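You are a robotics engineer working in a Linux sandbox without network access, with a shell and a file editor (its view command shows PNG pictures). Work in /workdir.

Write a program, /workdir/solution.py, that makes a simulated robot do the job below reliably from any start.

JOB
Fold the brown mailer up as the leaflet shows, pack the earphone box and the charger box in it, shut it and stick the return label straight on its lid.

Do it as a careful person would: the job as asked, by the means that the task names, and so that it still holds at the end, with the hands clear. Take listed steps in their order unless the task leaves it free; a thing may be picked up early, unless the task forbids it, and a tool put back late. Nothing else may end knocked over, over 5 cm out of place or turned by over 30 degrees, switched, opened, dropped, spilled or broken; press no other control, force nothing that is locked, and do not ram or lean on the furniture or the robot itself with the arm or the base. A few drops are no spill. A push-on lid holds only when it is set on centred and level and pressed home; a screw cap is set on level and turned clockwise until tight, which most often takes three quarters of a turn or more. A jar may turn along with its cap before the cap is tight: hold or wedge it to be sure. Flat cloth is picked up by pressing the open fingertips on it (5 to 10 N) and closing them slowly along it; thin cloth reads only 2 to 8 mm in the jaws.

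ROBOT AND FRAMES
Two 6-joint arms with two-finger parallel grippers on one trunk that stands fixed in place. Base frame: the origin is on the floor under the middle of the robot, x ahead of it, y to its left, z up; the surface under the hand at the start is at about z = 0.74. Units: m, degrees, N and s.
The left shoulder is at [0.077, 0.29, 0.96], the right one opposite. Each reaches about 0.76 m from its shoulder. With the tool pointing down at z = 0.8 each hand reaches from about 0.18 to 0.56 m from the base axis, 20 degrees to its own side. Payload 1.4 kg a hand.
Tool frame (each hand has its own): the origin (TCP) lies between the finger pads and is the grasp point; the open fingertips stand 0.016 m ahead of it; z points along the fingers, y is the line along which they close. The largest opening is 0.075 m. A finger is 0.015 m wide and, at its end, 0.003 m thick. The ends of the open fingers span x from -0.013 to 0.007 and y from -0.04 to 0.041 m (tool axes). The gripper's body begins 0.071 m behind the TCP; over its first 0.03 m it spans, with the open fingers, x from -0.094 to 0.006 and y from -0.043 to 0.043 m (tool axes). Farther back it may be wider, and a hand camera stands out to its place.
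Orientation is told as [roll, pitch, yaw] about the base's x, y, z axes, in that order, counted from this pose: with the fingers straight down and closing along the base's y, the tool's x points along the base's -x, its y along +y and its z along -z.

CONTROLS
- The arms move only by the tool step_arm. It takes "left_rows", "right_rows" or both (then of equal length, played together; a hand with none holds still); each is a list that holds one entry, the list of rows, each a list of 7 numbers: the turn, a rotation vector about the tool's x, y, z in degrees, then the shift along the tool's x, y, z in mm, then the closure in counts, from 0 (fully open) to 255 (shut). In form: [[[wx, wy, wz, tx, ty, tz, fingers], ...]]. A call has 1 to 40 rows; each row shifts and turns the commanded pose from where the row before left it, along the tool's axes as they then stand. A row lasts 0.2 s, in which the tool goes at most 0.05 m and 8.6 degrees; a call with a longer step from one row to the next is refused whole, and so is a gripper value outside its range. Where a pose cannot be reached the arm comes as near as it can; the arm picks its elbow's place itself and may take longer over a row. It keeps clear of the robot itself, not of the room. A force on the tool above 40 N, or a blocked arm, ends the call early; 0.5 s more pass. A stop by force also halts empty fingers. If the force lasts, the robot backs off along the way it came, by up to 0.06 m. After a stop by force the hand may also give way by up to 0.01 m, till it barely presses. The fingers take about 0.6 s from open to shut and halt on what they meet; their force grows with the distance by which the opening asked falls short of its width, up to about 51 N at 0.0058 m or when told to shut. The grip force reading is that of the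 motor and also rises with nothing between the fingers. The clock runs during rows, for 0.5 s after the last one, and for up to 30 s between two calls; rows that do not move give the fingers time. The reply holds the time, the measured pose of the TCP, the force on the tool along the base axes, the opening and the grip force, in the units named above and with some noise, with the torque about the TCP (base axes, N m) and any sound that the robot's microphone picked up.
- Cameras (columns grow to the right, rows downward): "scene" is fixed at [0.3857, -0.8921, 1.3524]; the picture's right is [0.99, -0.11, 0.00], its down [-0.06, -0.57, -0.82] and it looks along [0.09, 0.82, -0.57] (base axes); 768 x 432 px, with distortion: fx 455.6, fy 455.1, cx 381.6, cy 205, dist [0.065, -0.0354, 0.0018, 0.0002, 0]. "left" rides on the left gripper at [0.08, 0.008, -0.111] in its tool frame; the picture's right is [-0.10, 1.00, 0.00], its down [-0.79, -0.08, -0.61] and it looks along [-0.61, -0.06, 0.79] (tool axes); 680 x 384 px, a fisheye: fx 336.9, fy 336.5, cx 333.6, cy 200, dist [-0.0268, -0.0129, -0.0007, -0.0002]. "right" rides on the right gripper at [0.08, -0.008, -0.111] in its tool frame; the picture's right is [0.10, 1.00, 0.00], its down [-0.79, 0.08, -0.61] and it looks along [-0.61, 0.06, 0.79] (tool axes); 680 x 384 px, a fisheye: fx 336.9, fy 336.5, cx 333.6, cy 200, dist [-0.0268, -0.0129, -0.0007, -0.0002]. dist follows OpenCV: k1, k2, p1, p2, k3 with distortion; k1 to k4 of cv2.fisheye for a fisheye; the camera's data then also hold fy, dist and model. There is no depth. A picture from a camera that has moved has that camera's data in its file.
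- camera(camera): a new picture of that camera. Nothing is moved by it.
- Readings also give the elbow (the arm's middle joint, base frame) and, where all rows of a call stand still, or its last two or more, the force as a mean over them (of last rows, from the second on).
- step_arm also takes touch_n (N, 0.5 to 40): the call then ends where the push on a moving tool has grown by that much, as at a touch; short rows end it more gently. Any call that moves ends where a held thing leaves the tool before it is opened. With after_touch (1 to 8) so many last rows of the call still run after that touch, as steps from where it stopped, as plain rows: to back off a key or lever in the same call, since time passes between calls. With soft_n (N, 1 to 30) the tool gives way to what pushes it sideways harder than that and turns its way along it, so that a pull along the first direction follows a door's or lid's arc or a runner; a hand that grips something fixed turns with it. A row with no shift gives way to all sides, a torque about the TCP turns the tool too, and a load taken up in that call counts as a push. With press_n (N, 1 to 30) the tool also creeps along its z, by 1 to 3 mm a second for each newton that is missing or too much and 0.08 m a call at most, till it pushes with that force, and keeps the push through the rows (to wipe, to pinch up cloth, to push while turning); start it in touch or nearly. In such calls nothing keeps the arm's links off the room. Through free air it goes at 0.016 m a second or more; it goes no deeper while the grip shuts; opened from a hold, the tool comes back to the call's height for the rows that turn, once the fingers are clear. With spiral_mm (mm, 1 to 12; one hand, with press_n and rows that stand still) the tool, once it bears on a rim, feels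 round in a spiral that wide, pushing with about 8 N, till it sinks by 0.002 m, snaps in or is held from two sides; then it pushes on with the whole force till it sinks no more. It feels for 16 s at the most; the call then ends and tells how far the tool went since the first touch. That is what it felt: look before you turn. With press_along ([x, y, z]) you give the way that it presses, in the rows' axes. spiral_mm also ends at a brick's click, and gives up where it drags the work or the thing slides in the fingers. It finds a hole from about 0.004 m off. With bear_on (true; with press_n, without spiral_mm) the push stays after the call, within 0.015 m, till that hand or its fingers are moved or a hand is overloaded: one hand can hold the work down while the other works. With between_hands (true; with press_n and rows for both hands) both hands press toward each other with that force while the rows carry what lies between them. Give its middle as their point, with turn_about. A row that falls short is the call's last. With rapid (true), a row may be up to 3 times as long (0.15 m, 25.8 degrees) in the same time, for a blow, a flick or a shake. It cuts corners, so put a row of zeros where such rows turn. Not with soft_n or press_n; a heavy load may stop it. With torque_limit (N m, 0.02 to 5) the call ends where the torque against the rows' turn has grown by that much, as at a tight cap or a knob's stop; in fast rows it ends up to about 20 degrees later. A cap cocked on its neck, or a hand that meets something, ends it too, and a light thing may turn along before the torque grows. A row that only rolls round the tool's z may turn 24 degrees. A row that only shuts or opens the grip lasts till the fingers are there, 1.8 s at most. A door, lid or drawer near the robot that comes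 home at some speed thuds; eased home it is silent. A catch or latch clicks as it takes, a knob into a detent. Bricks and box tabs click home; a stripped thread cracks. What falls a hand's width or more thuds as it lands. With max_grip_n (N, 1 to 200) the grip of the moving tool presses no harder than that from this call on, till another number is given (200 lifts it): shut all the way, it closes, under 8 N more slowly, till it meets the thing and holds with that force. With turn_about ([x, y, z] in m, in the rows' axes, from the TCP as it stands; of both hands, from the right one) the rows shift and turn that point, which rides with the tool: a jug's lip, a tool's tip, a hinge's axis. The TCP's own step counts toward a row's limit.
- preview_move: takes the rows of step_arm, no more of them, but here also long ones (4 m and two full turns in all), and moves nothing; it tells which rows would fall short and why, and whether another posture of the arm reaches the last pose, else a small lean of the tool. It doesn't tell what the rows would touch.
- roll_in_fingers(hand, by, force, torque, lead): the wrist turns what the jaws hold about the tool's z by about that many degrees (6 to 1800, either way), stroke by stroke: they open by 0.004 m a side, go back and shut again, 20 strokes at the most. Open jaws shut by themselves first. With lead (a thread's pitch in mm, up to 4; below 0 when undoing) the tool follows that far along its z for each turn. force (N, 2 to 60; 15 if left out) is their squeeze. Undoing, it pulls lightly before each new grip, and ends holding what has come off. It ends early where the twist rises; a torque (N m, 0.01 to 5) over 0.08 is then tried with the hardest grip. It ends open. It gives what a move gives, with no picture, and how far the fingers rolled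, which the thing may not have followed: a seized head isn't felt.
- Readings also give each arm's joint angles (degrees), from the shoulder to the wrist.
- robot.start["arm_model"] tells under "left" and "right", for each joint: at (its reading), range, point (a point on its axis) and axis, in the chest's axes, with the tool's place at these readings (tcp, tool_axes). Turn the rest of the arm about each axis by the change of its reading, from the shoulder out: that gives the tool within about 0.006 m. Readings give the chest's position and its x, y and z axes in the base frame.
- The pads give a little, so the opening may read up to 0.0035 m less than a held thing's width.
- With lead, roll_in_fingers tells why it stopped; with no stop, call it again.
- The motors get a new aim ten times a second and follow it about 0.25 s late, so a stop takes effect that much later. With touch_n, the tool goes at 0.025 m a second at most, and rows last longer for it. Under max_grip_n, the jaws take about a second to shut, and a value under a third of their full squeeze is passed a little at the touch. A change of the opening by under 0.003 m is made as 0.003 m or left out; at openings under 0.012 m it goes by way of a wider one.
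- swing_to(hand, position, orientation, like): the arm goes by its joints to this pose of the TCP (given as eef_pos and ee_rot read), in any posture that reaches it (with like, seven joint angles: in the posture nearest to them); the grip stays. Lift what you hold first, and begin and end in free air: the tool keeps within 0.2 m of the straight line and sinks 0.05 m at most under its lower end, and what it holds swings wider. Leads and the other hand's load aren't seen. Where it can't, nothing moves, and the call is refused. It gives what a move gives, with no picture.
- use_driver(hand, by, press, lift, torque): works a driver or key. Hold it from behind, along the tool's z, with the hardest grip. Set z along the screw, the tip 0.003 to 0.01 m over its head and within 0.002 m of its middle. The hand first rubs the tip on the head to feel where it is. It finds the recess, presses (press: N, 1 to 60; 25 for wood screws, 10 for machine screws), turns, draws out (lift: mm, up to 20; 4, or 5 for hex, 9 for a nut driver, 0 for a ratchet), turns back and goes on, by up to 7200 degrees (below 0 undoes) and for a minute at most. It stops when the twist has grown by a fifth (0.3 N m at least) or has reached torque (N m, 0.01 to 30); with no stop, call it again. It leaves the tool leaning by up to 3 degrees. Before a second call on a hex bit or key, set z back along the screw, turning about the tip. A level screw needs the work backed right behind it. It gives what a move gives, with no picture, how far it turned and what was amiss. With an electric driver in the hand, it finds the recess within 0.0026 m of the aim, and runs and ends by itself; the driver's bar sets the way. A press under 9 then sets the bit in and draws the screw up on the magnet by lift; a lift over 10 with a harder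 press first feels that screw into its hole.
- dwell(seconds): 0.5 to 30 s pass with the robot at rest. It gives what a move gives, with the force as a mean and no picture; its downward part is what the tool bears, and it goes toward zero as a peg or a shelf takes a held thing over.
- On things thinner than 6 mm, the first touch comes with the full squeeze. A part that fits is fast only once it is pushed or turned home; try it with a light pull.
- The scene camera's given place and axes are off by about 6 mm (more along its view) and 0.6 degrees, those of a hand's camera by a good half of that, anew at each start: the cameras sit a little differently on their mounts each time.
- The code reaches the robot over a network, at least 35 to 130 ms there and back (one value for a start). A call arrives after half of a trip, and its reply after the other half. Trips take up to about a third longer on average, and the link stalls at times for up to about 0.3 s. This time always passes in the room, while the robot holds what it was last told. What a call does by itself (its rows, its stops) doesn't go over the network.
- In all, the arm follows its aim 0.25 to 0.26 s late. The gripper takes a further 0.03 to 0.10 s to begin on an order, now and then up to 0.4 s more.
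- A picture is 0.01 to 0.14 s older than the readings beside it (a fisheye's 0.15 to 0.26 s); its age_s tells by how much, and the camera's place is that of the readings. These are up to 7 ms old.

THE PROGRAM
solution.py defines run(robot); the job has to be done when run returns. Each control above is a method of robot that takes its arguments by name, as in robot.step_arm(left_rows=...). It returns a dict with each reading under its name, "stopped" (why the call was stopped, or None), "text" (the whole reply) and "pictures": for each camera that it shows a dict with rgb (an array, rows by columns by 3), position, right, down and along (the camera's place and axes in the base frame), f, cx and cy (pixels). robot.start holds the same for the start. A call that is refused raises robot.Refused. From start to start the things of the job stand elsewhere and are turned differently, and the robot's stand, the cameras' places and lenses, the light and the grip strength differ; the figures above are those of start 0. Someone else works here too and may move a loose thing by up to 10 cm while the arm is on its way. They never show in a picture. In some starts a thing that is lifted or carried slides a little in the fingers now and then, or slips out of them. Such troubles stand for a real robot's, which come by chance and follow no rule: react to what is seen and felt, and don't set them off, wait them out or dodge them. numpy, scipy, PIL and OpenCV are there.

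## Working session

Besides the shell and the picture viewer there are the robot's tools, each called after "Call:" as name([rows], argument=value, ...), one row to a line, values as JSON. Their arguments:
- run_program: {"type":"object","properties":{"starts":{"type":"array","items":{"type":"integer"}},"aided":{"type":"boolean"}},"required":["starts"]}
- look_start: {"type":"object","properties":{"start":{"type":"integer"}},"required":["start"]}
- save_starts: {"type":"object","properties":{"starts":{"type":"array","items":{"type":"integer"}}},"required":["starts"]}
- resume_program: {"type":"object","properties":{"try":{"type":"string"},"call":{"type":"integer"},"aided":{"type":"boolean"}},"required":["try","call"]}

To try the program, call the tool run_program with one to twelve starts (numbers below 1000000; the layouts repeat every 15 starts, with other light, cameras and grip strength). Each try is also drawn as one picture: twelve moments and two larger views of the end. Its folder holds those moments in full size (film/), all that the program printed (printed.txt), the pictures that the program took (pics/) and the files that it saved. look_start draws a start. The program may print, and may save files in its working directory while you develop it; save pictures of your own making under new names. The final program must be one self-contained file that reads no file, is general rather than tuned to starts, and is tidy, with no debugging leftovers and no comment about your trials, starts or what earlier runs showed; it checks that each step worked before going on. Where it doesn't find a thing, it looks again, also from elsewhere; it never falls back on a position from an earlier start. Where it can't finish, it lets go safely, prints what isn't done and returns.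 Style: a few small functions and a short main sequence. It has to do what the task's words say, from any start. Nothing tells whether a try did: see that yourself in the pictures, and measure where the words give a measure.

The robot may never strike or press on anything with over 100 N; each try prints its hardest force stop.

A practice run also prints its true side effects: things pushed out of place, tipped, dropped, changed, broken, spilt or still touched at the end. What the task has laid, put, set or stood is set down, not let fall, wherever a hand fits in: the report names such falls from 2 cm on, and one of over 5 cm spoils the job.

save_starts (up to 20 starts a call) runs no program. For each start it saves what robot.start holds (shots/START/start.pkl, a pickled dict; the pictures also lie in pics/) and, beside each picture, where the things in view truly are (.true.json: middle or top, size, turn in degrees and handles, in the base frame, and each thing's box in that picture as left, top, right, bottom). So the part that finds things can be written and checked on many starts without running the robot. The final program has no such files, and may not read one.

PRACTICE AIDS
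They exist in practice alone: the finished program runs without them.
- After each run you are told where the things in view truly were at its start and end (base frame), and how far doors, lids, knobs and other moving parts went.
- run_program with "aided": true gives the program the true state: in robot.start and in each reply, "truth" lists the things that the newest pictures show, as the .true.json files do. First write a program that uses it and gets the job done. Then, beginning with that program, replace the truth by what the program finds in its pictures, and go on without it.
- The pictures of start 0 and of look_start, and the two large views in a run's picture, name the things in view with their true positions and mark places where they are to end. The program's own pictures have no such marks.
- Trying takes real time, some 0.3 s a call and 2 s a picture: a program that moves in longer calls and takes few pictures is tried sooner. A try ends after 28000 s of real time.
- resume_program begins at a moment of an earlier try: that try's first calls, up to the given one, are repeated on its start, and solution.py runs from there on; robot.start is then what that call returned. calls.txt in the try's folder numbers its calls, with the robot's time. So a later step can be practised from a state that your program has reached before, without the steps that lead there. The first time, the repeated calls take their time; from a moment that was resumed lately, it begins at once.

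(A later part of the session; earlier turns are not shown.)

Call:
run_program(starts=[1049,1055,1064,1058], aided=true)

```text
start 1049: the program ran to its end; ended at 846 s after 607 calls; force stops 0; side effects: none; picture: runs/093_start1049/film.png
truly, at the start (base frame, m): brown mailer middle [0.425, -0.273, 0.741], turned -68.0 degrees; earphone box middle [0.393, 0.068, 0.749], turned 163.0 degrees; brown mailer inside top [0.429, -0.272, 0.743], turned -68.0 degrees; charger box middle [0.495, 0.078, 0.75], turned 115.0 degrees; return label middle [0.678, 0.036, 0.815], turned -88.0 degrees; brown mailer front wall middle [0.342, -0.307, 0.741], turned to 0.0 degrees (shut 90.0, open 0.0); brown mailer left front ear middle [0.299, -0.201, 0.741], turned to -0.0 degrees (shut 90.0, open 0.0); brown mailer left outer wall middle [0.377, -0.156, 0.741], turned to -0.0 degrees (shut 90.0, open 0.0); brown mailer right front ear middle [0.387, -0.413, 0.741], turned to -0.0 degrees (shut 90.0, open 0.0); brown mailer left wall top middle [0.363, -0.122, 0.741], turned to 0.0 degrees (shut 90.0, open 0.0); brown mailer back wall middle [0.508, -0.239, 0.741], turned to -0.0 degrees (shut 90.0, open 0.0); brown mailer right outer wall middle [0.474, -0.39, 0.741], turned to -0.0 degrees (shut 90.0, open 0.0); brown mailer left inner wall middle [0.349, -0.088, 0.741], turned to 0.0 degrees (shut 90.0, open 0.0); brown mailer left back ear middle [0.463, -0.133, 0.741], turned to 0.0 degrees (shut 90.0, open 0.0); brown mailer right wall top middle [0.488, -0.425, 0.741], turned to 0.0 degrees (shut 90.0, open 0.0); brown mailer right back ear middle [0.551, -0.346, 0.741], turned to 0.0 degrees (shut 90.0, open 0.0)
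truly, at the end (base frame, m): return label middle [0.405, -0.097, 0.808], turned -102.0 degrees; brown mailer right wall top middle [0.384, -0.164, 0.809], turned to 80.5 degrees (shut 90.0, open 0.0); brown mailer right outer wall middle [0.383, -0.167, 0.775], turned to 89.7 degrees (shut 90.0, open 0.0); brown mailer right inner wall middle [0.384, -0.16, 0.777], turned to 98.8 degrees (shut 90.0, open 0.0); brown mailer right lid wing middle [0.388, -0.151, 0.782], turned to 103.1 degrees (shut 90.0, open 0.0); brown mailer lid middle [0.405, -0.076, 0.806], turned to 91.4 degrees (shut 90.0, open 0.0); brown mailer front wall middle [0.349, -0.063, 0.775], turned to 89.4 degrees (shut 90.0, open 0.0); brown mailer tuck flap middle [0.352, -0.064, 0.774], turned to 88.2 degrees (shut 90.0, open 0.0); brown mailer back wall middle [0.459, -0.089, 0.775], turned to 91.0 degrees (shut 90.0, open 0.0); brown mailer left wall top middle [0.425, 0.012, 0.809], turned to 82.7 degrees (shut 90.0, open 0.0); brown mailer left outer wall middle [0.426, 0.015, 0.775], turned to 89.6 degrees (shut 90.0, open 0.0); brown mailer left inner wall middle [0.424, 0.008, 0.776], turned to 96.6 degrees (shut 90.0, open 0.0); orange day flag middle [0.682, 0.355, 0.77], turned -90.0 degrees; green day flag middle [0.682, 0.293, 0.77], turned -90.0 degrees; purple day flag middle [0.682, 0.417, 0.77], turned -90.0 degrees
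truly, parts that move: brown mailer front wall turns from 90 (shut) to 0 (open) degrees: 0 at the start, 0 to 160.5 on the way, 89.4 at the end; brown mailer left front ear turns from 90 (shut) to 0 (open) degrees: -0 at the start, -65.2 to 164.6 on the way, 89.5 at the end; brown mailer left outer wall turns from 90 (shut) to 0 (open) degrees: -0 at the start, -1 to 90.4 on the way, 89.6 at the end; brown mailer right front ear turns from 90 (shut) to 0 (open) degrees: -0 at the start, -65.2 to 172 on the way, 89.5 at the end; brown mailer left wall top turns from 90 (shut) to 0 (open) degrees: 0 at the start, -0.6 to 99.1 on the way, 82.7 at the end; brown mailer back wall turns from 90 (shut) to 0 (open) degrees: -0 at the start, -0 to 146 on the way, 91 at the end; brown mailer right outer wall turns from 90 (shut) to 0 (open) degrees: -0 at the start, -0.3 to 90.4 on the way, 89.7 at the end; brown mailer left inner wall turns from 90 (shut) to 0 (open) degrees: 0 at the start, 0 to 104.7 on the way, 96.6 at the end

start 1055: the program ran to its end; ended at 627 s after 404 calls; force stops 1, the hardest at 40 N; side effects: none; picture: runs/093_start1055/film.png
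truly, at the start (base frame, m): brown mailer middle [0.533, -0.334, 0.741], turned 27.0 degrees; earphone box middle [0.476, 0.034, 0.749], turned 94.0 degrees; brown mailer inside top [0.532, -0.33, 0.743], turned 27.0 degrees; charger box middle [0.56, 0.105, 0.75], turned -70.0 degrees; return label middle [0.658, 0.105, 0.815], turned -112.0 degrees; brown mailer left lid wing middle [0.357, -0.224, 0.741], turned to 0.0 degrees (shut 90.0, open 0.0); brown mailer left back ear middle [0.391, -0.307, 0.741], turned to 0.0 degrees (shut 90.0, open 0.0); brown mailer lid middle [0.452, -0.175, 0.741], turned to -0.0 degrees (shut 90.0, open 0.0); brown mailer tuck flap middle [0.413, -0.099, 0.741], turned to -0.0 degrees (shut 90.0, open 0.0); brown mailer back wall middle [0.492, -0.253, 0.741], turned to -0.0 degrees (shut 90.0, open 0.0); brown mailer left wall top middle [0.388, -0.408, 0.741], turned to -0.0 degrees (shut 90.0, open 0.0); brown mailer left outer wall middle [0.42, -0.392, 0.741], turned to -0.0 degrees (shut 90.0, open 0.0); brown mailer left inner wall middle [0.355, -0.425, 0.741], turned to -0.0 degrees (shut 90.0, open 0.0); brown mailer right lid wing middle [0.547, -0.126, 0.741], turned to 0.0 degrees (shut 90.0, open 0.0); brown mailer left front ear middle [0.471, -0.465, 0.741], turned to -0.0 degrees (shut 90.0, open 0.0); brown mailer right back ear middle [0.595, -0.202, 0.741], turned to 0.0 degrees (shut 90.0, open 0.0)
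truly, at the end (base frame, m): brown mailer middle [0.443, -0.19, 0.741], turned -107.0 degrees; earphone box middle [0.417, 0.16, 0.749], turned 159.0 degrees; brown mailer inside top [0.447, -0.191, 0.743], turned -107.0 degrees; charger box middle [0.564, 0.155, 0.75], turned -20.0 degrees; return label middle [0.658, 0.105, 0.815], turned -112.0 degrees; brown mailer right inner wall middle [0.383, -0.381, 0.742], turned to 0.2 degrees (shut 90.0, open 0.0); brown mailer right lid wing middle [0.485, -0.315, 0.862], turned to -0.2 degrees (shut 90.0, open 0.0); brown mailer right wall top middle [0.394, -0.346, 0.742], turned to -0.1 degrees (shut 90.0, open 0.0); brown mailer right front ear middle [0.383, -0.267, 0.776], turned to 87.1 degrees (shut 90.0, open 0.0); brown mailer right outer wall middle [0.405, -0.311, 0.742], turned to 0.3 degrees (shut 90.0, open 0.0); brown mailer right back ear middle [0.452, -0.287, 0.778], turned to 89.6 degrees (shut 90.0, open 0.0); brown mailer tuck flap middle [0.529, -0.217, 0.945], turned to 1.0 degrees (shut 90.0, open 0.0); brown mailer lid middle [0.517, -0.213, 0.862], turned to 1.3 degrees (shut 90.0, open 0.0); brown mailer front wall middle [0.386, -0.172, 0.775], turned to 84.9 degrees (shut 90.0, open 0.0); brown mailer back wall middle [0.503, -0.209, 0.775], turned to 79.5 degrees (shut 90.0, open 0.0); brown mailer left lid wing middle [0.548, -0.111, 0.862], turned to 0.2 degrees (shut 90.0, open 0.0)
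truly, parts that move: brown mailer left lid wing turns from 90 (shut) to 0 (open) degrees: 0 at the start, 0 to 0.3 on the way, 0.2 at the end; brown mailer left back ear turns from 90 (shut) to 0 (open) degrees: 0 at the start, -20 to 171.4 on the way, 79.1 at the end; brown mailer lid turns from 90 (shut) to 0 (open) degrees: -0 at the start, -0.6 to 8.7 on the way, 1.3 at the end; brown mailer tuck flap turns from 90 (shut) to 0 (open) degrees: -0 at the start, -0 to 1.1 on the way, 1 at the end; brown mailer back wall turns from 90 (shut) to 0 (open) degrees: -0 at the start, -0.1 to 146.3 on the way, 79.5 at the end; brown mailer left wall top turns from 90 (shut) to 0 (open) degrees: -0 at the start, -0.6 to 58.6 on the way, 28.7 at the end; brown mailer left outer wall turns from 90 (shut) to 0 (open) degrees: -0 at the start, -1.1 to 92.3 on the way, 7.8 at the end; brown mailer left inner wall turns from 90 (shut) to 0 (open) degrees: -0 at the start, -0 to 73.2 on the way, 43.5 at the end
gave up: fold the left side the left side has not rolled over

start 1064: the program ran to its end; ended at 764 s after 558 calls; force stops 0; side effects: none; picture: runs/093_start1064/film.png
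truly, at the start (base frame, m): brown mailer middle [0.425, -0.273, 0.741], turned -68.0 degrees; earphone box middle [0.393, 0.068, 0.749], turned 163.0 degrees; brown mailer inside top [0.429, -0.272, 0.743], turned -68.0 degrees; charger box middle [0.495, 0.078, 0.75], turned 115.0 degrees; return label middle [0.678, 0.036, 0.815], turned -88.0 degrees; brown mailer front wall middle [0.342, -0.307, 0.741], turned to 0.0 degrees (shut 90.0, open 0.0); brown mailer left front ear middle [0.299, -0.201, 0.741], turned to -0.0 degrees (shut 90.0, open 0.0); brown mailer left outer wall middle [0.377, -0.156, 0.741], turned to -0.0 degrees (shut 90.0, open 0.0); brown mailer right front ear middle [0.387, -0.413, 0.741], turned to -0.0 degrees (shut 90.0, open 0.0); brown mailer left wall top middle [0.363, -0.122, 0.741], turned to 0.0 degrees (shut 90.0, open 0.0); brown mailer back wall middle [0.508, -0.239, 0.741], turned to -0.0 degrees (shut 90.0, open 0.0); brown mailer right outer wall middle [0.474, -0.39, 0.741], turned to -0.0 degrees (shut 90.0, open 0.0); brown mailer left inner wall middle [0.349, -0.088, 0.741], turned to 0.0 degrees (shut 90.0, open 0.0); brown mailer left back ear middle [0.463, -0.133, 0.741], turned to 0.0 degrees (shut 90.0, open 0.0); brown mailer right wall top middle [0.488, -0.425, 0.741], turned to 0.0 degrees (shut 90.0, open 0.0); brown mailer right back ear middle [0.551, -0.346, 0.741], turned to 0.0 degrees (shut 90.0, open 0.0)
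truly, at the end (base frame, m): return label middle [0.411, -0.09, 0.808], turned -102.0 degrees; brown mailer right wall top middle [0.392, -0.157, 0.809], turned to 80.6 degrees (shut 90.0, open 0.0); brown mailer right outer wall middle [0.391, -0.161, 0.775], turned to 89.7 degrees (shut 90.0, open 0.0); brown mailer right inner wall middle [0.392, -0.154, 0.777], turned to 98.7 degrees (shut 90.0, open 0.0); brown mailer lid middle [0.411, -0.069, 0.806], turned to 91.5 degrees (shut 90.0, open 0.0); brown mailer front wall middle [0.355, -0.057, 0.775], turned to 89.4 degrees (shut 90.0, open 0.0); brown mailer tuck flap middle [0.358, -0.058, 0.774], turned to 88.2 degrees (shut 90.0, open 0.0); brown mailer back wall middle [0.465, -0.081, 0.775], turned to 91.0 degrees (shut 90.0, open 0.0); brown mailer left wall top middle [0.43, 0.019, 0.809], turned to 80.9 degrees (shut 90.0, open 0.0); brown mailer left outer wall middle [0.43, 0.022, 0.775], turned to 89.7 degrees (shut 90.0, open 0.0); brown mailer left inner wall middle [0.429, 0.015, 0.777], turned to 98.4 degrees (shut 90.0, open 0.0); orange day flag middle [0.682, 0.355, 0.77], turned -90.0 degrees; green day flag middle [0.682, 0.293, 0.77], turned -90.0 degrees; purple day flag middle [0.682, 0.417, 0.77], turned -90.0 degrees
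truly, parts that move: brown mailer front wall turns from 90 (shut) to 0 (open) degrees: 0 at the start, 0 to 157.4 on the way, 89.4 at the end; brown mailer left front ear turns from 90 (shut) to 0 (open) degrees: -0 at the start, -55.5 to 167.7 on the way, 89.5 at the end; brown mailer left outer wall turns from 90 (shut) to 0 (open) degrees: -0 at the start, -0.7 to 90.4 on the way, 89.7 at the end; brown mailer right front ear turns from 90 (shut) to 0 (open) degrees: -0 at the start, -55.5 to 171.1 on the way, 89.5 at the end; brown mailer left wall top turns from 90 (shut) to 0 (open) degrees: 0 at the start, -0.6 to 99.1 on the way, 80.9 at the end; brown mailer back wall turns from 90 (shut) to 0 (open) degrees: -0 at the start, -0 to 146.6 on the way, 91 at the end; brown mailer right outer wall turns from 90 (shut) to 0 (open) degrees: -0 at the start, -0.1 to 90.4 on the way, 89.7 at the end; brown mailer left inner wall turns from 90 (shut) to 0 (open) degrees: 0 at the start, 0 to 110.6 on the way, 98.4 at the end

start 1058: the program ran to its end; ended at 836 s after 593 calls; force stops 1, the hardest at 40 N; side effects: none; picture: runs/093_start1058/film.png
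truly, at the start (base frame, m): brown mailer middle [0.346, -0.119, 0.741], turned -91.0 degrees; earphone box middle [0.285, 0.273, 0.749], turned 2.0 degrees; brown mailer inside top [0.35, -0.119, 0.743], turned -91.0 degrees; charger box middle [0.406, 0.283, 0.75], turned -30.0 degrees; return label middle [0.547, 0.166, 0.815], turned -59.0 degrees; brown mailer front wall middle [0.256, -0.118, 0.741], turned to 0.0 degrees (shut 90.0, open 0.0); brown mailer left inner wall middle [0.348, 0.081, 0.741], turned to 0.0 degrees (shut 90.0, open 0.0); brown mailer left front ear middle [0.259, -0.003, 0.741], turned to -0.0 degrees (shut 90.0, open 0.0); brown mailer left outer wall middle [0.347, 0.008, 0.741], turned to -0.0 degrees (shut 90.0, open 0.0); brown mailer back wall middle [0.436, -0.12, 0.741], turned to -0.0 degrees (shut 90.0, open 0.0); brown mailer right front ear middle [0.256, -0.233, 0.741], turned to -0.0 degrees (shut 90.0, open 0.0); brown mailer right outer wall middle [0.345, -0.246, 0.741], turned to -0.0 degrees (shut 90.0, open 0.0); brown mailer left wall top middle [0.348, 0.045, 0.741], turned to 0.0 degrees (shut 90.0, open 0.0); brown mailer left back ear middle [0.436, -0.005, 0.741], turned to 0.0 degrees (shut 90.0, open 0.0); brown mailer right back ear middle [0.434, -0.235, 0.741], turned to 0.0 degrees (shut 90.0, open 0.0); brown mailer right wall top middle [0.345, -0.283, 0.741], turned to 0.0 degrees (shut 90.0, open 0.0)
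truly, at the end (base frame, m): return label middle [0.355, -0.084, 0.808], turned -96.0 degrees; brown mailer right wall top middle [0.35, -0.152, 0.809], turned to 81.1 degrees (shut 90.0, open 0.0); brown mailer right outer wall middle [0.35, -0.155, 0.775], turned to 89.7 degrees (shut 90.0, open 0.0); brown mailer right inner wall middle [0.351, -0.148, 0.777], turned to 98.2 degrees (shut 90.0, open 0.0); brown mailer right lid wing middle [0.354, -0.138, 0.782], turned to 103.1 degrees (shut 90.0, open 0.0); brown mailer lid middle [0.363, -0.062, 0.806], turned to 91.5 degrees (shut 90.0, open 0.0); brown mailer left wall top middle [0.375, 0.027, 0.809], turned to 81.4 degrees (shut 90.0, open 0.0); brown mailer front wall middle [0.307, -0.055, 0.775], turned to 89.4 degrees (shut 90.0, open 0.0); brown mailer tuck flap middle [0.31, -0.055, 0.774], turned to 88.1 degrees (shut 90.0, open 0.0); brown mailer back wall middle [0.418, -0.07, 0.775], turned to 90.9 degrees (shut 90.0, open 0.0); green day flag middle [0.582, 0.443, 0.77], turned -90.0 degrees; brown mailer left outer wall middle [0.376, 0.03, 0.775], turned to 89.6 degrees (shut 90.0, open 0.0); brown mailer left inner wall middle [0.375, 0.023, 0.777], turned to 97.9 degrees (shut 90.0, open 0.0); label feeder middle [0.582, 0.186, 0.777], turned -59.0 degrees; orange day flag middle [0.582, 0.505, 0.77], turned -90.0 degrees; purple day flag middle [0.582, 0.567, 0.77], turned -90.0 degrees
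truly, parts that move: brown mailer front wall turns from 90 (shut) to 0 (open) degrees: 0 at the start, 0 to 162.2 on the way, 89.4 at the end; brown mailer left inner wall turns from 90 (shut) to 0 (open) degrees: 0 at the start, -0.2 to 110.1 on the way, 97.9 at the end; brown mailer left front ear turns from 90 (shut) to 0 (open) degrees: -0 at the start, -72.5 to 162.9 on the way, 89.5 at the end; brown mailer left outer wall turns from 90 (shut) to 0 (open) degrees: -0 at the start, -0.2 to 90.4 on the way, 89.6 at the end; brown mailer back wall turns from 90 (shut) to 0 (open) degrees: -0 at the start, -0 to 146.3 on the way, 90.9 at the end; brown mailer right front ear turns from 90 (shut) to 0 (open) degrees: -0 at the start, -72.5 to 172 on the way, 89.5 at the end; brown mailer right outer wall turns from 90 (shut) to 0 (open) degrees: -0 at the start, -0.1 to 90.4 on the way, 89.7 at the end; brown mailer left wall top turns from 90 (shut) to 0 (open) degrees: 0 at the start, -0.5 to 99.3 on the way, 81.4 at the end
```

```bash
cd /workdir && awk '/DONE turn the left ears/{p=1} p' runs/093_start1055/log.txt | cut -c1-230 | head -120
```

```text
== DONE turn the left ears in (cpu 2) resume at 280 t 443.9
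  283 best pose [ 450. -180.] -105 cost 0 now 38 room 19 @2 clear 24 support 21 free 67
  285 spots [-215.  -10.  215.  -10.] cost 0
  288 stroke to [ 450. -180.] -105
look 290 r  85 0.71 d [-11.3  -1.6   0.3] box [ 449. -200.] -105 true [ 442. -200.] -105.0 
  NOTE 291 466.3 ['stopped in row 5 (left hand): the force on the tool passed its limit at 40 N (the readings are from after the stop); the commanded pose is now the measured one']
!! FAILED 291 a move was stopped ['fold_left_side:368', 'shift_for:791', 'slide:196', 'move:40', 'move:138']
  ANG failed 294 ([0.442, -0.194, 0.741], -105.0, 0) 
== failure resume at 291 t 466.3
  303 best pose [ 450. -180.] -105 cost 0 now 7 room 19 @2 clear 24 support 21 free 67
DESYNC   305 r tip [ 53.  -60.  102.9] goal [ 50.  -59.4 105.9] F [-0.5  0.7  0.5] op 44.1
look 307 r  129 0.68 d [4.9 0.7 0.7] box [ 449. -194.] -105 true [ 440. -198.] -105.0 back 62(63) front 91(92)
look 315 r  327 0.60 d [ 2.  15.1  1.9] box [ 439. -187.] -105 true [ 438. -198.] -105.0 back 60(64) front 91(90)
pinch    317 r tip [ 76.3  70.5 132.4] goal [ 77.   70.4 134.9] F [-0.3  1.2 -0.3] op 2.3
DESYNC   319 l tip [250.   -8.6 105.9] goal [250.   -6.1 104.7] F [ 0.1 -1.5  0.6] op 0.0
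look 321 l  129 0.63 d [-0.1  5.3  0.9] box [ 435. -184.] -106 true [ 432. -188.] -106.0 back 82(83) Louter 1(?)
  321 best pose [ 450. -180.] -105 cost 0 now 12 room 19 @2 clear 24 support 21 free 67
  ANG tilt 323 ([0.449, -0.189, 0.781], -104.0, 16) back=68 lid=-0
half     326 l tip [164.5  -6.6  87.4] goal [169.4  -6.2  86.6] F [ 1.  -1.1 -2. ] op 0.0
  ANG  327 ([0.445, -0.189, 0.745], -105.0, 4) back=85 Lfronte=34 Linner=14 Louter=21 Ltop=39 lid=3
span     329 l tip [82.9 -7.6 69. ] goal [95.  -6.1 54.9] F [ 3.9 -4.4  4.5] op 63.5
  ANG  330 ([0.445, -0.189, 0.741], -105.0, 0) front=57 Lbacke=105 Lfronte=96 Linner=5 Louter=92 Ltop=37
astride  335 l tip [84.3  1.  67.4] goal [95. -6. 42.] F [ 2.8 -4.2  7.7] op 50.5
  ANG  336 ([0.446, -0.189, 0.741], -105.0, 0) back=87 Lbacke=95 Linner=38 Louter=90 Ltop=56 lid=7
astride  339 l tip [88.5  7.9 67. ] goal [95. -6. 20.] F [ 0.4 -5.2 11. ] op 26.6
  ANG  340 ([0.448, -0.188, 0.741], -107.0, 0) Lbacke=93 Linner=53 Ltop=52 lid=5
squeeze  342 l tip [88.5 16.7 71.6] goal [95.5 -6.  22. ] F [ 0.9 -1.9  6.2] op 0.0
  ANG  343 ([0.449, -0.188, 0.741], -107.0, 0) back=90 Lbacke=90 Lfronte=78 Linner=67 Louter=68 Ltop=42 lid=3
!! FAILED 343 the left side has not rolled over ['fold_left_side:373', 'latch_side:334', 'require:85']
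  ANG failed 346  
== failure resume at 342 t 536.0
  355 best pose [ 450. -180.] -105 cost 0 now 0 room 19 @2 clear 24 support 21 free 67
look 358 r  96 0.59 d [-2.   4.9 -3.8] box [ 446. -185.] -109 true [ 445. -190.] -109.0 back 77(80) front 76(70)
look 365 r  321 0.63 d [9.2 7.  6. ] box [ 444. -174.] -109 true [ 441. -187.] -109.0 back 74(77) front 86(87)
pinch    367 r tip [ 76.6  71.2 133.9] goal [ 77.   70.4 134.8] F [0.5 3.5 0.2] op 2.3
  371 second guess (65, np.float64(0.37142857142857144)) (0, 0) [234.   0.] -91.05832672985088
look 371 l  65 0.37 d [10.7 12.7  0.2] box [ 433. -181.] -108 true [ 434. -185.] -109.0 back 81(83) Louter 42(12)
  371 best pose [ 450. -180.] -105 cost 0 now 21 room 19 @2 clear 24 support 21 free 94
  ANG tilt 373 ([0.454, -0.186, 0.78], -105.0, 17) back=68 Lfronte=62 Linner=44 Louter=13 Ltop=29 lid=-0
half     376 l tip [157.5  -5.7  95.4] goal [169.4  -6.2  86.6] F [ 0.6  0.  -1.4] op 0.0
  ANG  377 ([0.45, -0.185, 0.742], -106.0, 0) back=80 lid=5
span     379 l tip [ 81.  -14.4  55.1] goal [95.  -6.1 54.9] F [ 1.  -3.5  1.1] op 64.2
  ANG  380  front=86 Lfronte=58 Louter=11
astride  385 l tip [ 84.9 -14.2  34.2] goal [95. -6. 42.] F [ 1.8 -1.1  0.8] op 50.2
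  ANG  386 ([0.447, -0.186, 0.743], -104.0, 1) back=92 front=85 Lfronte=54 lid=1
astride  389 l tip [84.  -5.4 22.1] goal [95. -6. 20.] F [-3.4  2.   0.7] op 25.8
  ANG  390 ([0.448, -0.187, 0.742], -105.0, 0) Lbacke=88 Lfronte=44 Louter=8
squeeze  392 l tip [91.  -2.9 24.5] goal [95.5 -6.  22. ] F [-2.9  1.9 -1.1] op 0.0
  ANG  393 ([0.447, -0.187, 0.742], -105.0, 0) Lbacke=84
!! FAILED 393 the left side has not rolled over ['fold_left_side:373', 'latch_side:334', 'require:85']
  ANG failed 396  
== failure resume at 392 t 608.5
GAVE UP fold the left side the left side has not rolled over
```

```bash
cd /workdir && grep -n "FAILED\|best pose\|DONE\|NOTE.*stop\|SHORT" runs/093_start1049/log.txt | cut -c1-220; echo; grep -n "FAILED\|NOTE.*stop" runs/093_start1058/log.txt runs/093_start1064/log.txt | cut -c1-300
```

```text
4:== DONE find the blank (cpu 7) resume at 59 t 71.8
10:== DONE find the other things (cpu 3) resume at 75 t 94.6
11:  76 best pose [ 380. -220.] -95 cost 4 now 104 room 10 @20 clear 40 support 29 free 84
12:  76 best pose [ 400. -180.] -100 cost 0 now 110 room 18 @2 clear 133 support 41 free 129
13:  76 best pose [380. -60.] -100 cost 0 now 200 room 19 @18 clear 81 support 21 free 167
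37:== DONE lay the blank out (cpu 12) resume at 115 t 163.9
45:== DONE crease the back wall (cpu 1) resume at 135 t 194.1
52:== DONE crease the front wall (cpu 1) resume at 152 t 219.4
59:== DONE stand the front wall up (cpu 1) resume at 169 t 245.0
68:== DONE stand the back wall up (cpu 2) resume at 185 t 273.7
69:  186 best pose [ 400. -200.] -95 cost 0 now 6 room 14 @15 clear 21 support 49 free 59
81:== DONE turn the right ears in (cpu 6) resume at 202 t 310.1
94:== DONE turn the left ears in (cpu 2) resume at 224 t 349.1
95:  227 best pose [ 400. -180.] -100 cost 0 now 28 room 18 @2 clear 29 support 41 free 35
105:  254 best pose [ 390. -160.] -100 cost 0 now 0 room 30 @2 clear 35 support 31 free 34
122:== DONE fold the left side (cpu 8) resume at 286 t 439.3
124:  289 best pose [ 400. -180.] -100 cost 0 now 8 room 20 @7 clear 149 support 41 free 141
149:!! FAILED 323 the right tabs have not clicked home ['fold_right_side:385', 'latch_side:343', 'require:85']
154:!! FAILED 339 the side wall is not held ['fold_right_side:383', 'grip_side:353', 'require:85']
169:== DONE fold the right side (cpu 7) resume at 382 t 554.4
171:  386 best pose [380. -60.] -100 cost 0 now 94 room 19 @18 clear 61 support 21 free 73
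173:== DONE bring the mailer round (cpu 3) resume at 390 t 574.9
185:== DONE pack the earphone box (cpu 2) resume at 415 t 605.8
197:== DONE pack the charger box (cpu 2) resume at 438 t 636.3
204:== DONE fold the flap (cpu 2) resume at 468 t 669.2
213:== DONE fold the wings (cpu 1) resume at 517 t 718.2
238:== DONE shut the lid (cpu 2) resume at 553 t 752.4
244:== DONE take the label (cpu 1) resume at 568 t 774.3
254:== DONE stick the label on (cpu 0) resume at 582 t 793.8
259:== DONE smooth the label (cpu 1) resume at 607 t 846.5
260:ALL DONE

runs/093_start1058/log.txt:102:  NOTE 244 386.1 ['stopped in row 8 (left hand): the force on the tool passed its limit at 40 N (the readings are from after the stop); the commanded pose is now the measured one']
runs/093_start1058/log.txt:103:!! FAILED 244 a move was stopped ['fold_left_side:368', 'shift_for:791', 'slide:190', 'move:40', 'move:138']
runs/093_start1058/log.txt:211:  NOTE 511 717.6 ['stopped in row 2 (right hand): the held thing left the tool; the commanded pose is now the measured one']
runs/093_start1058/log.txt:218:  NOTE 518 722.8 ['stopped in row 3 (right hand): the held thing left the tool; the commanded pose is now the measured one']
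runs/093_start1064/log.txt:118:  NOTE 276 421.9 ['stopped in row 2 (left hand): the held thing left the tool; the commanded pose is now the measured one']
runs/093_start1064/log.txt:141:  NOTE 314 466.2 ['stopped in row 2 (right hand): the held thing left the tool; the commanded pose is now the measured one']
runs/093_start1064/log.txt:202:  NOTE 476 649.4 ['stopped in row 2 (right hand): the held thing left the tool; the commanded pose is now the measured one']
```

```bash
cd /workdir && sed -n 95,170p runs/093_start1049/log.txt | cut -c1-230
```

```text
  227 best pose [ 400. -180.] -100 cost 0 now 28 room 18 @2 clear 29 support 41 free 35
  229 spots [-215.  -10.  215.  -10.] cost 0
  232 stroke to [ 400. -180.] -100
look 234 r  76 0.75 d [-9.1 -2.5 -0.8] box [ 395. -195.] -98 true [ 409. -185.] -97.0 
  235 stroke to [ 400. -180.] -100
look 237 r  80 0.78 d [-0.4 -0.1 -0.2] box [ 400. -183.] -100 true [ 413. -173.] -98.0 
look 242 r  99 0.61 d [2.7 4.8 1.7] box [ 395. -179.] -100 true [ 413. -173.] -98.0 back 60(62) front 87(85)
look 249 r  165 0.49 d [7.1 8.  2.1] box [ 390. -171.] -100 true [ 410. -173.] -98.0 back 59(62) front 89(91)
pinch    251 r tip [ 76.   71.1 134.2] goal [ 77.   70.4 134.9] F [0.8 2.4 0.2] op 2.2
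look 254 l  132 0.64 d [-1.6  2.7 -2.4] box [ 387. -169.] -100 true [ 404. -162.] -99.0 back 81(82) Louter 0(0)
  254 best pose [ 390. -160.] -100 cost 0 now 0 room 30 @2 clear 35 support 31 free 34
  ANG tilt 256 ([0.408, -0.167, 0.781], -98.0, 17) back=68 lid=-0
half     259 l tip [164.6  -2.3  95.1] goal [169.5  -6.4  86.5] F [ 1.9 -0.4 -1.2] op 0.0
  ANG  260 ([0.407, -0.169, 0.742], -99.0, 0) back=84 Linner=9 Louter=42 Ltop=10
span     262 l tip [ 91.4 -10.9  53.5] goal [95.  -6.1 54.9] F [ 2.4 -2.3  1.9] op 64.0
  ANG  263  front=89 Lfronte=90 Linner=11 Louter=90 Ltop=41
astride  268 l tip [86.  -9.2 45. ] goal [95. -6. 42.] F [ 1.5 -1.6  2.9] op 50.1
  ANG  269 ([0.407, -0.169, 0.741], -99.0, 0) back=91 Linner=17 Ltop=99 lid=2
astride  272 l tip [89.5 -2.8 26.1] goal [95. -6. 20.] F [-2.7  2.   1.3] op 24.1
  ANG  273 ([0.407, -0.168, 0.741], -99.0, 0) Linner=61
squeeze  275 l tip [90.1 -2.6 28.4] goal [95.5 -6.  22. ] F [-3.5  2.7  0.3] op 8.6
  ANG  276 ([0.406, -0.167, 0.741], -100.0, 0) back=89 Linner=105 Ltop=76 lid=5
press    278 l tip [90.1 -5.5 24. ] goal [95.5 -6.  20. ] F [-0.3 -0.5 12. ] op 9.4
  ANG  279  Linner=102 Ltop=78
  NOTE 280 430.7 ['heard: click, click']
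press    280 l tip [90.7 -7.2 21.8] goal [95.5 -6.  20. ] F [ 0.6 -1.  16.4] op 9.4
  ANG  281  Linner=100 Ltop=80
== DONE fold the left side (cpu 8) resume at 286 t 439.3
look 289 r  138 0.65 d [-2.8  0.5 -5.3] box [ 387. -171.] -101 true [ 406. -164.] -100.0 back 86(90) Router -0(?)
  289 best pose [ 400. -180.] -100 cost 0 now 8 room 20 @7 clear 149 support 41 free 141
  ANG tilt 291 ([0.417, -0.166, 0.797], -99.0, 3) lid=-1
half     294 r tip [164.7  -4.9  90. ] goal [169.2  -6.4  86.7] F [ 1.7 -0.1 -0.6] op 0.0
  ANG  295 ([0.421, -0.163, 0.742], -98.0, 0) Rinner=9 Router=39 Rtop=10
span     297 r tip [ 91.  -11.6  53.5] goal [95. -6. 55.] F [2.4 0.3 1.4] op 63.6
  ANG  298  Rinner=12 Router=90 Rtop=39
astride  302 r tip [84.6 -7.7 39.3] goal [95. -6. 42.] F [ 0.9 -1.9  3.4] op 49.7
  ANG  303 ([0.421, -0.163, 0.741], -98.0, 0) Rinner=22 Rtop=100
astride  306 r tip [86.7 -3.2 21.1] goal [95. -6. 20.] F [-3.2  1.  -0.1] op 26.3
  ANG  307  Rinner=61
squeeze  309 r tip [88.3 -2.6 25.1] goal [95.5 -6.  22. ] F [-3.2  0.8 -0.4] op 8.8
  ANG  310 ([0.421, -0.164, 0.742], -98.0, 0) Rinner=111 Rtop=69
press    312 r tip [88.9 -5.7 21.1] goal [95.5 -6.  20. ] F [-2.6  1.4 12.1] op 8.8
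  ANG  313 ([0.421, -0.164, 0.741], -98.0, 0) 
press    314 r tip [89.  -6.9 20. ] goal [95.5 -6.  20. ] F [-2.2  1.3 16.5] op 8.8
  ANG  315  
press    316 r tip [89.1 -8.2 18.7] goal [95.5 -6.  20. ] F [-2.6 -0.6 19.7] op 8.8
  ANG  317  
  NOTE 318 475.5 ["right hand out of reach, approached as far as the arm can: row 1 (row 1: the arm would meet the robot's body; short by 0.019 m and 4.0 degrees)"]
press    318 r tip [89.5 -9.1 18.3] goal [95.5 -6.  20. ] F [-3.1 -0.2 19. ] op 8.8
  ANG  319  
  NOTE 320 476.4 ["right hand out of reach, approached as far as the arm can: row 1 (row 1: the arm would meet the robot's body; short by 0.03 m and 6.0 degrees)"]
press    320 r tip [89.5 -9.1 18.2] goal [95.5 -6.  20. ] F [-1.4 -1.4 19.4] op 8.8
  ANG  321  
  NOTE 322 477.3 ["right hand out of reach, approached as far as the arm can: row 1 (row 1: the arm would meet the robot's body; short by 0.008 m and 1.0 degrees)"]
!! FAILED 323 the right tabs have not clicked home ['fold_right_side:385', 'latch_side:343', 'require:85']
  ANG failed 326 ([0.421, -0.165, 0.741], -98.0, 0) 
== failure resume at 323 t 479.1
  337 second guess (68, np.float64(0.37777777777777777)) (76, np.float64(0.4318181818181818)) [ 406.9 -178.6] -97.9625042816007
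look 337 l  68 0.38 d [-5.  -4.6  9.8] box [ 407. -178.] -99 true [ 420. -165.] -97.0 
!! FAILED 339 the side wall is not held ['fold_right_side:383', 'grip_side:353', 'require:85']
  ANG failed 342 ([0.443, -0.189, 0.741], -99.0, 0) Linner=97 Ltop=82 Rinner=103 Rtop=76
== failure resume at 339 t 502.4
look 354 l  88 0.47 d [ 19.3 -33.2  -3.6] box [ 434. -204.] -100 true [ 443. -190.] -99.0 
  357 second guess (70, np.float64(0.3977272727272727)) (70, np.float64(0.3977272727272727)) [ 429.5 -201.4] -99.12763839442997
look 357 l  70 0.40 d [-3.   6.   2.2] box [ 430. -201.] -100 true [ 443. -190.] -99.0 
DESYNC   362 r tip [136.8  -6.  154.1] goal [138.5  -6.  156.6] F [0.2 0.4 0. ] op 74.7
look 364 r  90 0.71 d [-0.7  8.   0.9] box [ 422. -203.] -99 true [ 441. -195.] -99.0 Router 89(?)
astride  370 r tip [ 92.6 -15.9  34.5] goal [95. -6. 42.] F [ 1.3 -1.9  0. ] op 49.9
  ANG  371 ([0.442, -0.193, 0.742], -99.0, 0) Rinner=100 Rtop=79
  NOTE 372 543.9 ['heard: click, click']
astride  374 r tip [95.8 -9.5 15.7] goal [95. -6. 20.] F [-0.7  0.1  0.2] op 25.9
  ANG  375 ([0.442, -0.191, 0.742], -99.0, 0) 
squeeze  377 r tip [93.2 -2.7 22.5] goal [95.5 -6.  22. ] F [-2.2  2.2 -0.6] op 8.7
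  ANG  378  
== DONE fold the right side (cpu 7) resume at 382 t 554.4
look 385 r  135 0.75 d [ 9.1 -0.5  3.3] box [ 426. -195.] -100 true [ 442. -190.] -98.0 lid -2(-1)
```

```bash
cd /workdir && awk '$1>=280 && $1<=330' runs/093_start1055/trace.txt | cut -c1-200; echo; sed -n 92,110p runs/093_start1058/log.txt | cut -c1-220;  awk '$1>=236 && $1<=246' runs/093_start1058/trace.txt | cut -c1-200
```

```text
280 443.9 step move l tip [192.7  -3.1 123.8] goal [190.4  -3.  120.6] F [ 0.9 -4.4 -1.1] op 0.0 q [ 36.  58.  42.  61.  68. -49.]
282 446.3 step move r tip [137.6 -11.4 101.1] goal [134.9 -11.3 102.9] F [ 0.4 -0.2 -1.2] op 74.9 q [ -18.   27.   99.   63.   64. -104.]
283 449.4 step move l tip [ 524.1 -259.5  216.9] goal [ 524.7 -259.   215.3] F [0.4 1.5 0.3] op 0.0 q [ -6.  -4. 109.  66.  90.  -7.]
284 452.9 step move l tip [ 525.  -259.9  217.1] goal [ 524.7 -259.1  215.2] F [-0.   1.3  0.5] op 0.0 q [ -6.  -4. 108.  66.  90.  -8.]
285 456.0 step move r tip [302.7 -77.2 212. ] goal [303.7 -77.9 212.3] F [-1.  -1.  -0.9] op 74.9 q [-39.  13.  91.  69.  86. -38.]
286 459.3 step move l tip [216.9 -12.8 113.7] goal [215.   -9.7 111.6] F [ 1.9 -3.8 -0.6] op 0.0 q [38. 47. 65. 42. 91. -1.]
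286 459.3 step move r tip [214.2 -14.1 110.6] goal [214.9 -10.1 109.2] F [-0.1 -1.3 -0.3] op 0.0 q [-23.  28.  95.  53.  92.   1.]
287 461.6 step move l tip [218.1 -15.    2.9] goal [214.9  -9.5   5.1] F [ 0.8 -1.9  8.5] op 0.0 q [38. 56. 75. 24. 91. -2.]
287 461.6 step move r tip [214.  -10.8   0.5] goal [214.9 -10.1   2.2] F [0.5 0.3 6.8] op 0.0 q [-23.  40. 104.  32.  92.   1.]
288 463.7 step move l tip [272.5 -13.2   3.3] goal [272.6  -9.6   5.1] F [0.4 0.8 6. ] op 0.0 q [32. 54. 78. 25. 90. -2.]
288 463.7 step move r tip [156.9 -28.4   1.4] goal [156.8 -29.9   2.2] F [-0.5  0.6  3.2] op 0.0 q [-14.  38. 108.  32.  92.   1.]
289 464.5 step move r tip [206.1 -12.    1.2] goal [206.2 -13.4   2.2] F [0.6 1.3 2.8] op 0.0 q [-14.  38. 108.  32.  92.   1.]
291 466.3 step move l tip [248.5 -17.2   1.8] goal [253.4 -14.1   5.1] F [-0.  -2.9  0.3] op 0.0 q [31. 54. 78. 26. 91. -2.]
291 466.3 step move r tip [183.9 -17.2   2. ] goal [175.8 -20.5   2.8] F [-0.9  0.2  0.4] op 0.0 q [-12.  37. 109.  32.  91.   1.]
295 467.5 step move l tip [248.  -17.5   2.1] goal [248.5 -17.2   1.8] F [ 0.1  0.4 -0.2] op 0.0 q [31. 54. 78. 26. 91. -2.]
296 468.5 step move l tip [248.9 -17.7   1.8] goal [248.5 -17.2   1.8] F [0.  0.5 1.3] op 14.1 q [31. 54. 78. 26. 91. -2.]
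297 470.6 step move l tip [256.1 -45.1  88. ] goal [255.6 -43.1  91.5] F [-0.   3.   0.1] op 14.1 q [31. 40. 82. 37. 91. -2.]
298 474.0 step move l tip [ 477.  -271.4  216.3] goal [ 476.6 -270.7  215.3] F [0.5 2.3 0.7] op 74.9 q [ -6.  -3. 108.  66.  90.  -8.]
299 474.8 step move r tip [183.3 -17.    2. ] goal [183.8 -17.3   2. ] F [-0.8  1.2 -1.4] op 0.0 q [-13.  37. 109.  32.  91.   1.]
300 476.1 step move r tip [179.9 -17.3   2.2] goal [183.8 -17.3   2. ] F [-0.5 -0.4  0.9] op 14.1 q [-12.  37. 109.  32.  90.   1.]
301 478.1 step move r tip [182.  -20.7  97.1] goal [184.7 -21.4  96.8] F [ 0.3  0.1 -0.1] op 14.1 q [-13.  26. 102.  50.  90.   1.]
302 480.4 step move r tip [307.3 -66.9 213.2] goal [306.7 -67.  212.9] F [-0.4 -0.8 -0.5] op 74.9 q [-34.   8.  98.  67.  86. -33.]
303 481.2 step move l tip [ 477.1 -272.9  216.2] goal [ 476.6 -270.8  215.2] F [-0.4  2.   1. ] op 74.9 q [ -6.  -3. 108.  66.  90.  -8.]
304 487.1 step move r tip [ 53.6 -60.2 103. ] goal [ 50.  -59.4 105.9] F [1.3 1.8 0.6] op 44.1 q [  5.   7. 127.  33.  65. -68.]
305 487.9 step move r tip [ 53.  -60.  102.9] goal [ 50.  -59.4 105.9] F [-0.5  0.7  0.5] op 44.1 q [  5.   7. 127.  33.  65. -68.]
306 488.7 swin view r tip [ 51.5 -61.1 103. ] goal [ 50.  -59.4 105.9] F [-0.3  0.5 -0.5] op 44.1 q [  5.   7. 127.  33.  65. -68.]
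308 490.6 step move r tip [ 50.9 -56.   34.6] goal [ 50.  -55.6  36. ] F [-0.8 -0.1  0.3] op 44.1 q [  5.  22. 126.  24.  63. -67.]
309 492.4 step move r tip [ 50.7 -56.7  32.7] goal [ 50.  -55.6  36. ] F [-0.3  0.7  1.5] op 2.3 q [  5.  23. 126.  24.  63. -67.]
310 494.3 step move r tip [ 50.5 -57.7  34.3] goal [ 50.  -56.6  36. ] F [-0.7  1.5  0.6] op 2.3 q [  6.  21. 127.  23.  64. -67.]
311 496.5 step move r tip [ 50.  -56.3 115.2] goal [ 50.1 -56.8 115.8] F [ 0.6 -0.4 -1.6] op 43.7 q [  6.  11. 119.  41.  64. -67.]
312 498.9 step move r tip [152.7 118.7 142.6] goal [152.  119.1 142.2] F [-1.5 -4.5 -0.7] op 74.9 q [ -22.   53.   53.   85.   41. -102.]
313 499.8 step move r tip [152.8 120.4 142.9] goal [152.  119.1 142.2] F [-0.4 -3.9  0.3] op 74.9 q [ -22.   53.   52.   85.   41. -102.]
314 500.6 step move r tip [152.8 120.4 142.9] goal [152.  119.1 142.2] F [-0.8 -2.   0. ] op 74.9 q [ -22.   53.   52.   85.   41. -102.]
316 502.3 step move r tip [ 77.6 117.  118.1] goal [ 77.  117.5 120.6] F [ 0.5  2.9 -0.6] op 74.9 q [-12.  45.  74.  60.  40. -86.]
317 504.7 step move r tip [ 76.3  70.5 132.4] goal [ 77.   70.4 134.9] F [-0.3  1.2 -0.3] op 2.3 q [-12.  38.  83.  63.  40. -84.]
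318 507.3 step move l tip [250.4  -9.3 105.3] goal [250.   -6.1 104.7] F [-0.3 -1.6  0.4] op 0.0 q [ 15.  36. 104.  -3.  55.  27.]
319 508.1 step move l tip [250.   -8.6 105.9] goal [250.   -6.1 104.7] F [ 0.1 -1.5  0.6] op 0.0 q [ 15.  36. 104.  -3.  55.  27.]
320 509.0 swin view l tip [251.8  -7.  107. ] goal [250.   -6.1 104.7] F [-0.5 -0.1  0.1] op 0.0 q [ 15.  35. 104.  -3.  55.  27.]
322 514.2 step move l tip [252.5  -4.7  20. ] goal [251.8  -5.9  19.1] F [ 0.4 -3.3  1.4] op 0.0 q [ 22.  44. 101.  -3.  78.  16.]
322 514.2 step move r tip [ 90.2  75.8 183.2] goal [ 87.9  74.8 187.7] F [ 0.  -1.2 -1. ] op 2.3 q [-13.  41.  67.  79.  37. -89.]
324 516.4 step move l tip [215.8  -6.7  13.5] goal [216.1  -6.   13.7] F [-0.1  0.   1.1] op 0.0 q [ 19.  51. 104. -20.  57.  31.]
325 518.4 step move l tip [215.9  -7.9  13.2] goal [216.1  -6.   13.7] F [ 1.1  0.3 -0.4] op 0.0 q [ 19.  51. 105. -21.  57.  31.]
325 518.4 step move r tip [ 85.1  75.8 128.5] goal [ 78.4  75.  134.8] F [3.  1.6 8.4] op 2.3 q [-11.  41.  77.  65.  41. -84.]
326 520.5 step move l tip [166.6  -6.6  85.2] goal [171.6  -6.2  84.5] F [ 1.  -1.1 -2. ] op 0.0 q [ 25.  41. 103. -13.  61.  36.]
328 522.6 step move l tip [102.   -9.6  92.2] goal [105.6  -6.1  90.3] F [ 2.3 -1.8  1.2] op 63.5 q [ 33.  42.  99. -12.  68.  41.]
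329 523.8 step move l tip [61.2 -8.6 92.5] goal [72.4 -6.1 77.5] F [ 3.9 -4.4  4.5] op 63.5 q [ 37.  45.  96. -14.  69.  45.]

behind   229 l tip [110.2 -94.   12.8] goal [107.4 -92.4  14.2] F [0.7 1.1 1.7] op 0.0
swept    230 l tip [ 55.4 -44.6  11.1] goal [ 56.6 -39.6  10. ] F [ 2.3 -0.3  0.5] op 0.0
  ANG ear 231  back=57 front=86 Lbacke=90 Lfronte=163
look 235 l  139 0.83 d [ 1.8 -0.6  0.2] box [ 364. -184.] -89 true [ 357. -184.] -89.0 back 54(?) front 87(?) Lbacke 86(90) Lfronte 84(84)
  ANG ears 236  Lfronte=84
  238 ear out left back ear ['0/2595', '0/3063']
  238 ear out left front ear ['0/1140', '0/2847']
== DONE turn the left ears in (cpu 1) resume at 237 t 368.9
  240 best pose [ 400. -120.] -95 cost 0 now 37 room 16 @16 clear 27 support 127 free 58
  242 spots [-215.  -10.  155.  -30.] cost 8
  NOTE 244 386.1 ['stopped in row 8 (left hand): the force on the tool passed its limit at 40 N (the readings are from after the stop); the commanded pose is now the measured one']
!! FAILED 244 a move was stopped ['fold_left_side:368', 'shift_for:791', 'slide:190', 'move:40', 'move:138']
  ANG failed 247 ([0.357, -0.184, 0.741], -89.0, 0) 
== failure resume at 244 t 386.1
  256 best pose [ 400. -120.] -95 cost 0 now 37 room 16 @16 clear 27 support 127 free 58
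  258 spots [-215.  -10.  155.  -30.] cost 8
  261 stroke to [ 400. -120.] -95
look 263 r  122 0.72 d [-12.4   0.4  -1.3] box [ 390. -141.] -92 true [ 379. -146.] -93.0 
  264 stroke to [ 400. -120.] -95
237 368.9 step move l tip [190.7  -0.2 119.7] goal [191.9  -0.5 120.1] F [ 0.6 -0.5  0.3] op 0.0 q [ 41.  21. 105.  29.  74. -28.]
239 371.3 step move r tip [144.1  -2.4 103. ] goal [144.5  -1.8 102.9] F [ 0.7  0.4 -0.7] op 74.6 q [ -13.   19.  112.   62.   63. -105.]
240 374.1 step move l tip [514.  -47.7 212.9] goal [515.8 -46.8 212.5] F [ 0.3 -2.2 -1.9] op 0.0 q [ -6.  -4. 110.  66.  89.  -4.]
241 377.9 step move l tip [514.3 -47.5 212.9] goal [515.8 -47.  212.5] F [-1.1 -0.6  0.6] op 0.0 q [ -6.  -4. 110.  66.  89.  -4.]
242 381.1 step move r tip [278.1 -64.6 213.7] goal [278.6 -64.8 214.1] F [-2.  -1.  -1.9] op 74.6 q [-31.   7.  99.  69.  87. -30.]
243 384.0 step move l tip [216.2 -12.7 108.7] goal [215.4 -10.6 109.1] F [ 2.  -3.1 -0.6] op 0.0 q [43. 32. 88. 51. 90.  2.]
243 384.0 step move r tip [154.  -32.9 109.7] goal [154.5 -30.4 111. ] F [ 1.  -0.6  0.4] op 0.0 q [ -8.  19. 110.  55.  92.   2.]
244 386.1 step move l tip [216.9 -14.4   4.1] goal [215.3 -10.6   2.4] F [-0.2  0.5  0.2] op 0.0 q [44. 42. 98. 32. 90.  2.]
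244 386.1 step move r tip [153.3 -32.1   3.4] goal [154.5 -30.4   4. ] F [0.5 0.5 0.8] op 0.0 q [ -8.  33. 119.  32.  92.   2.]
```

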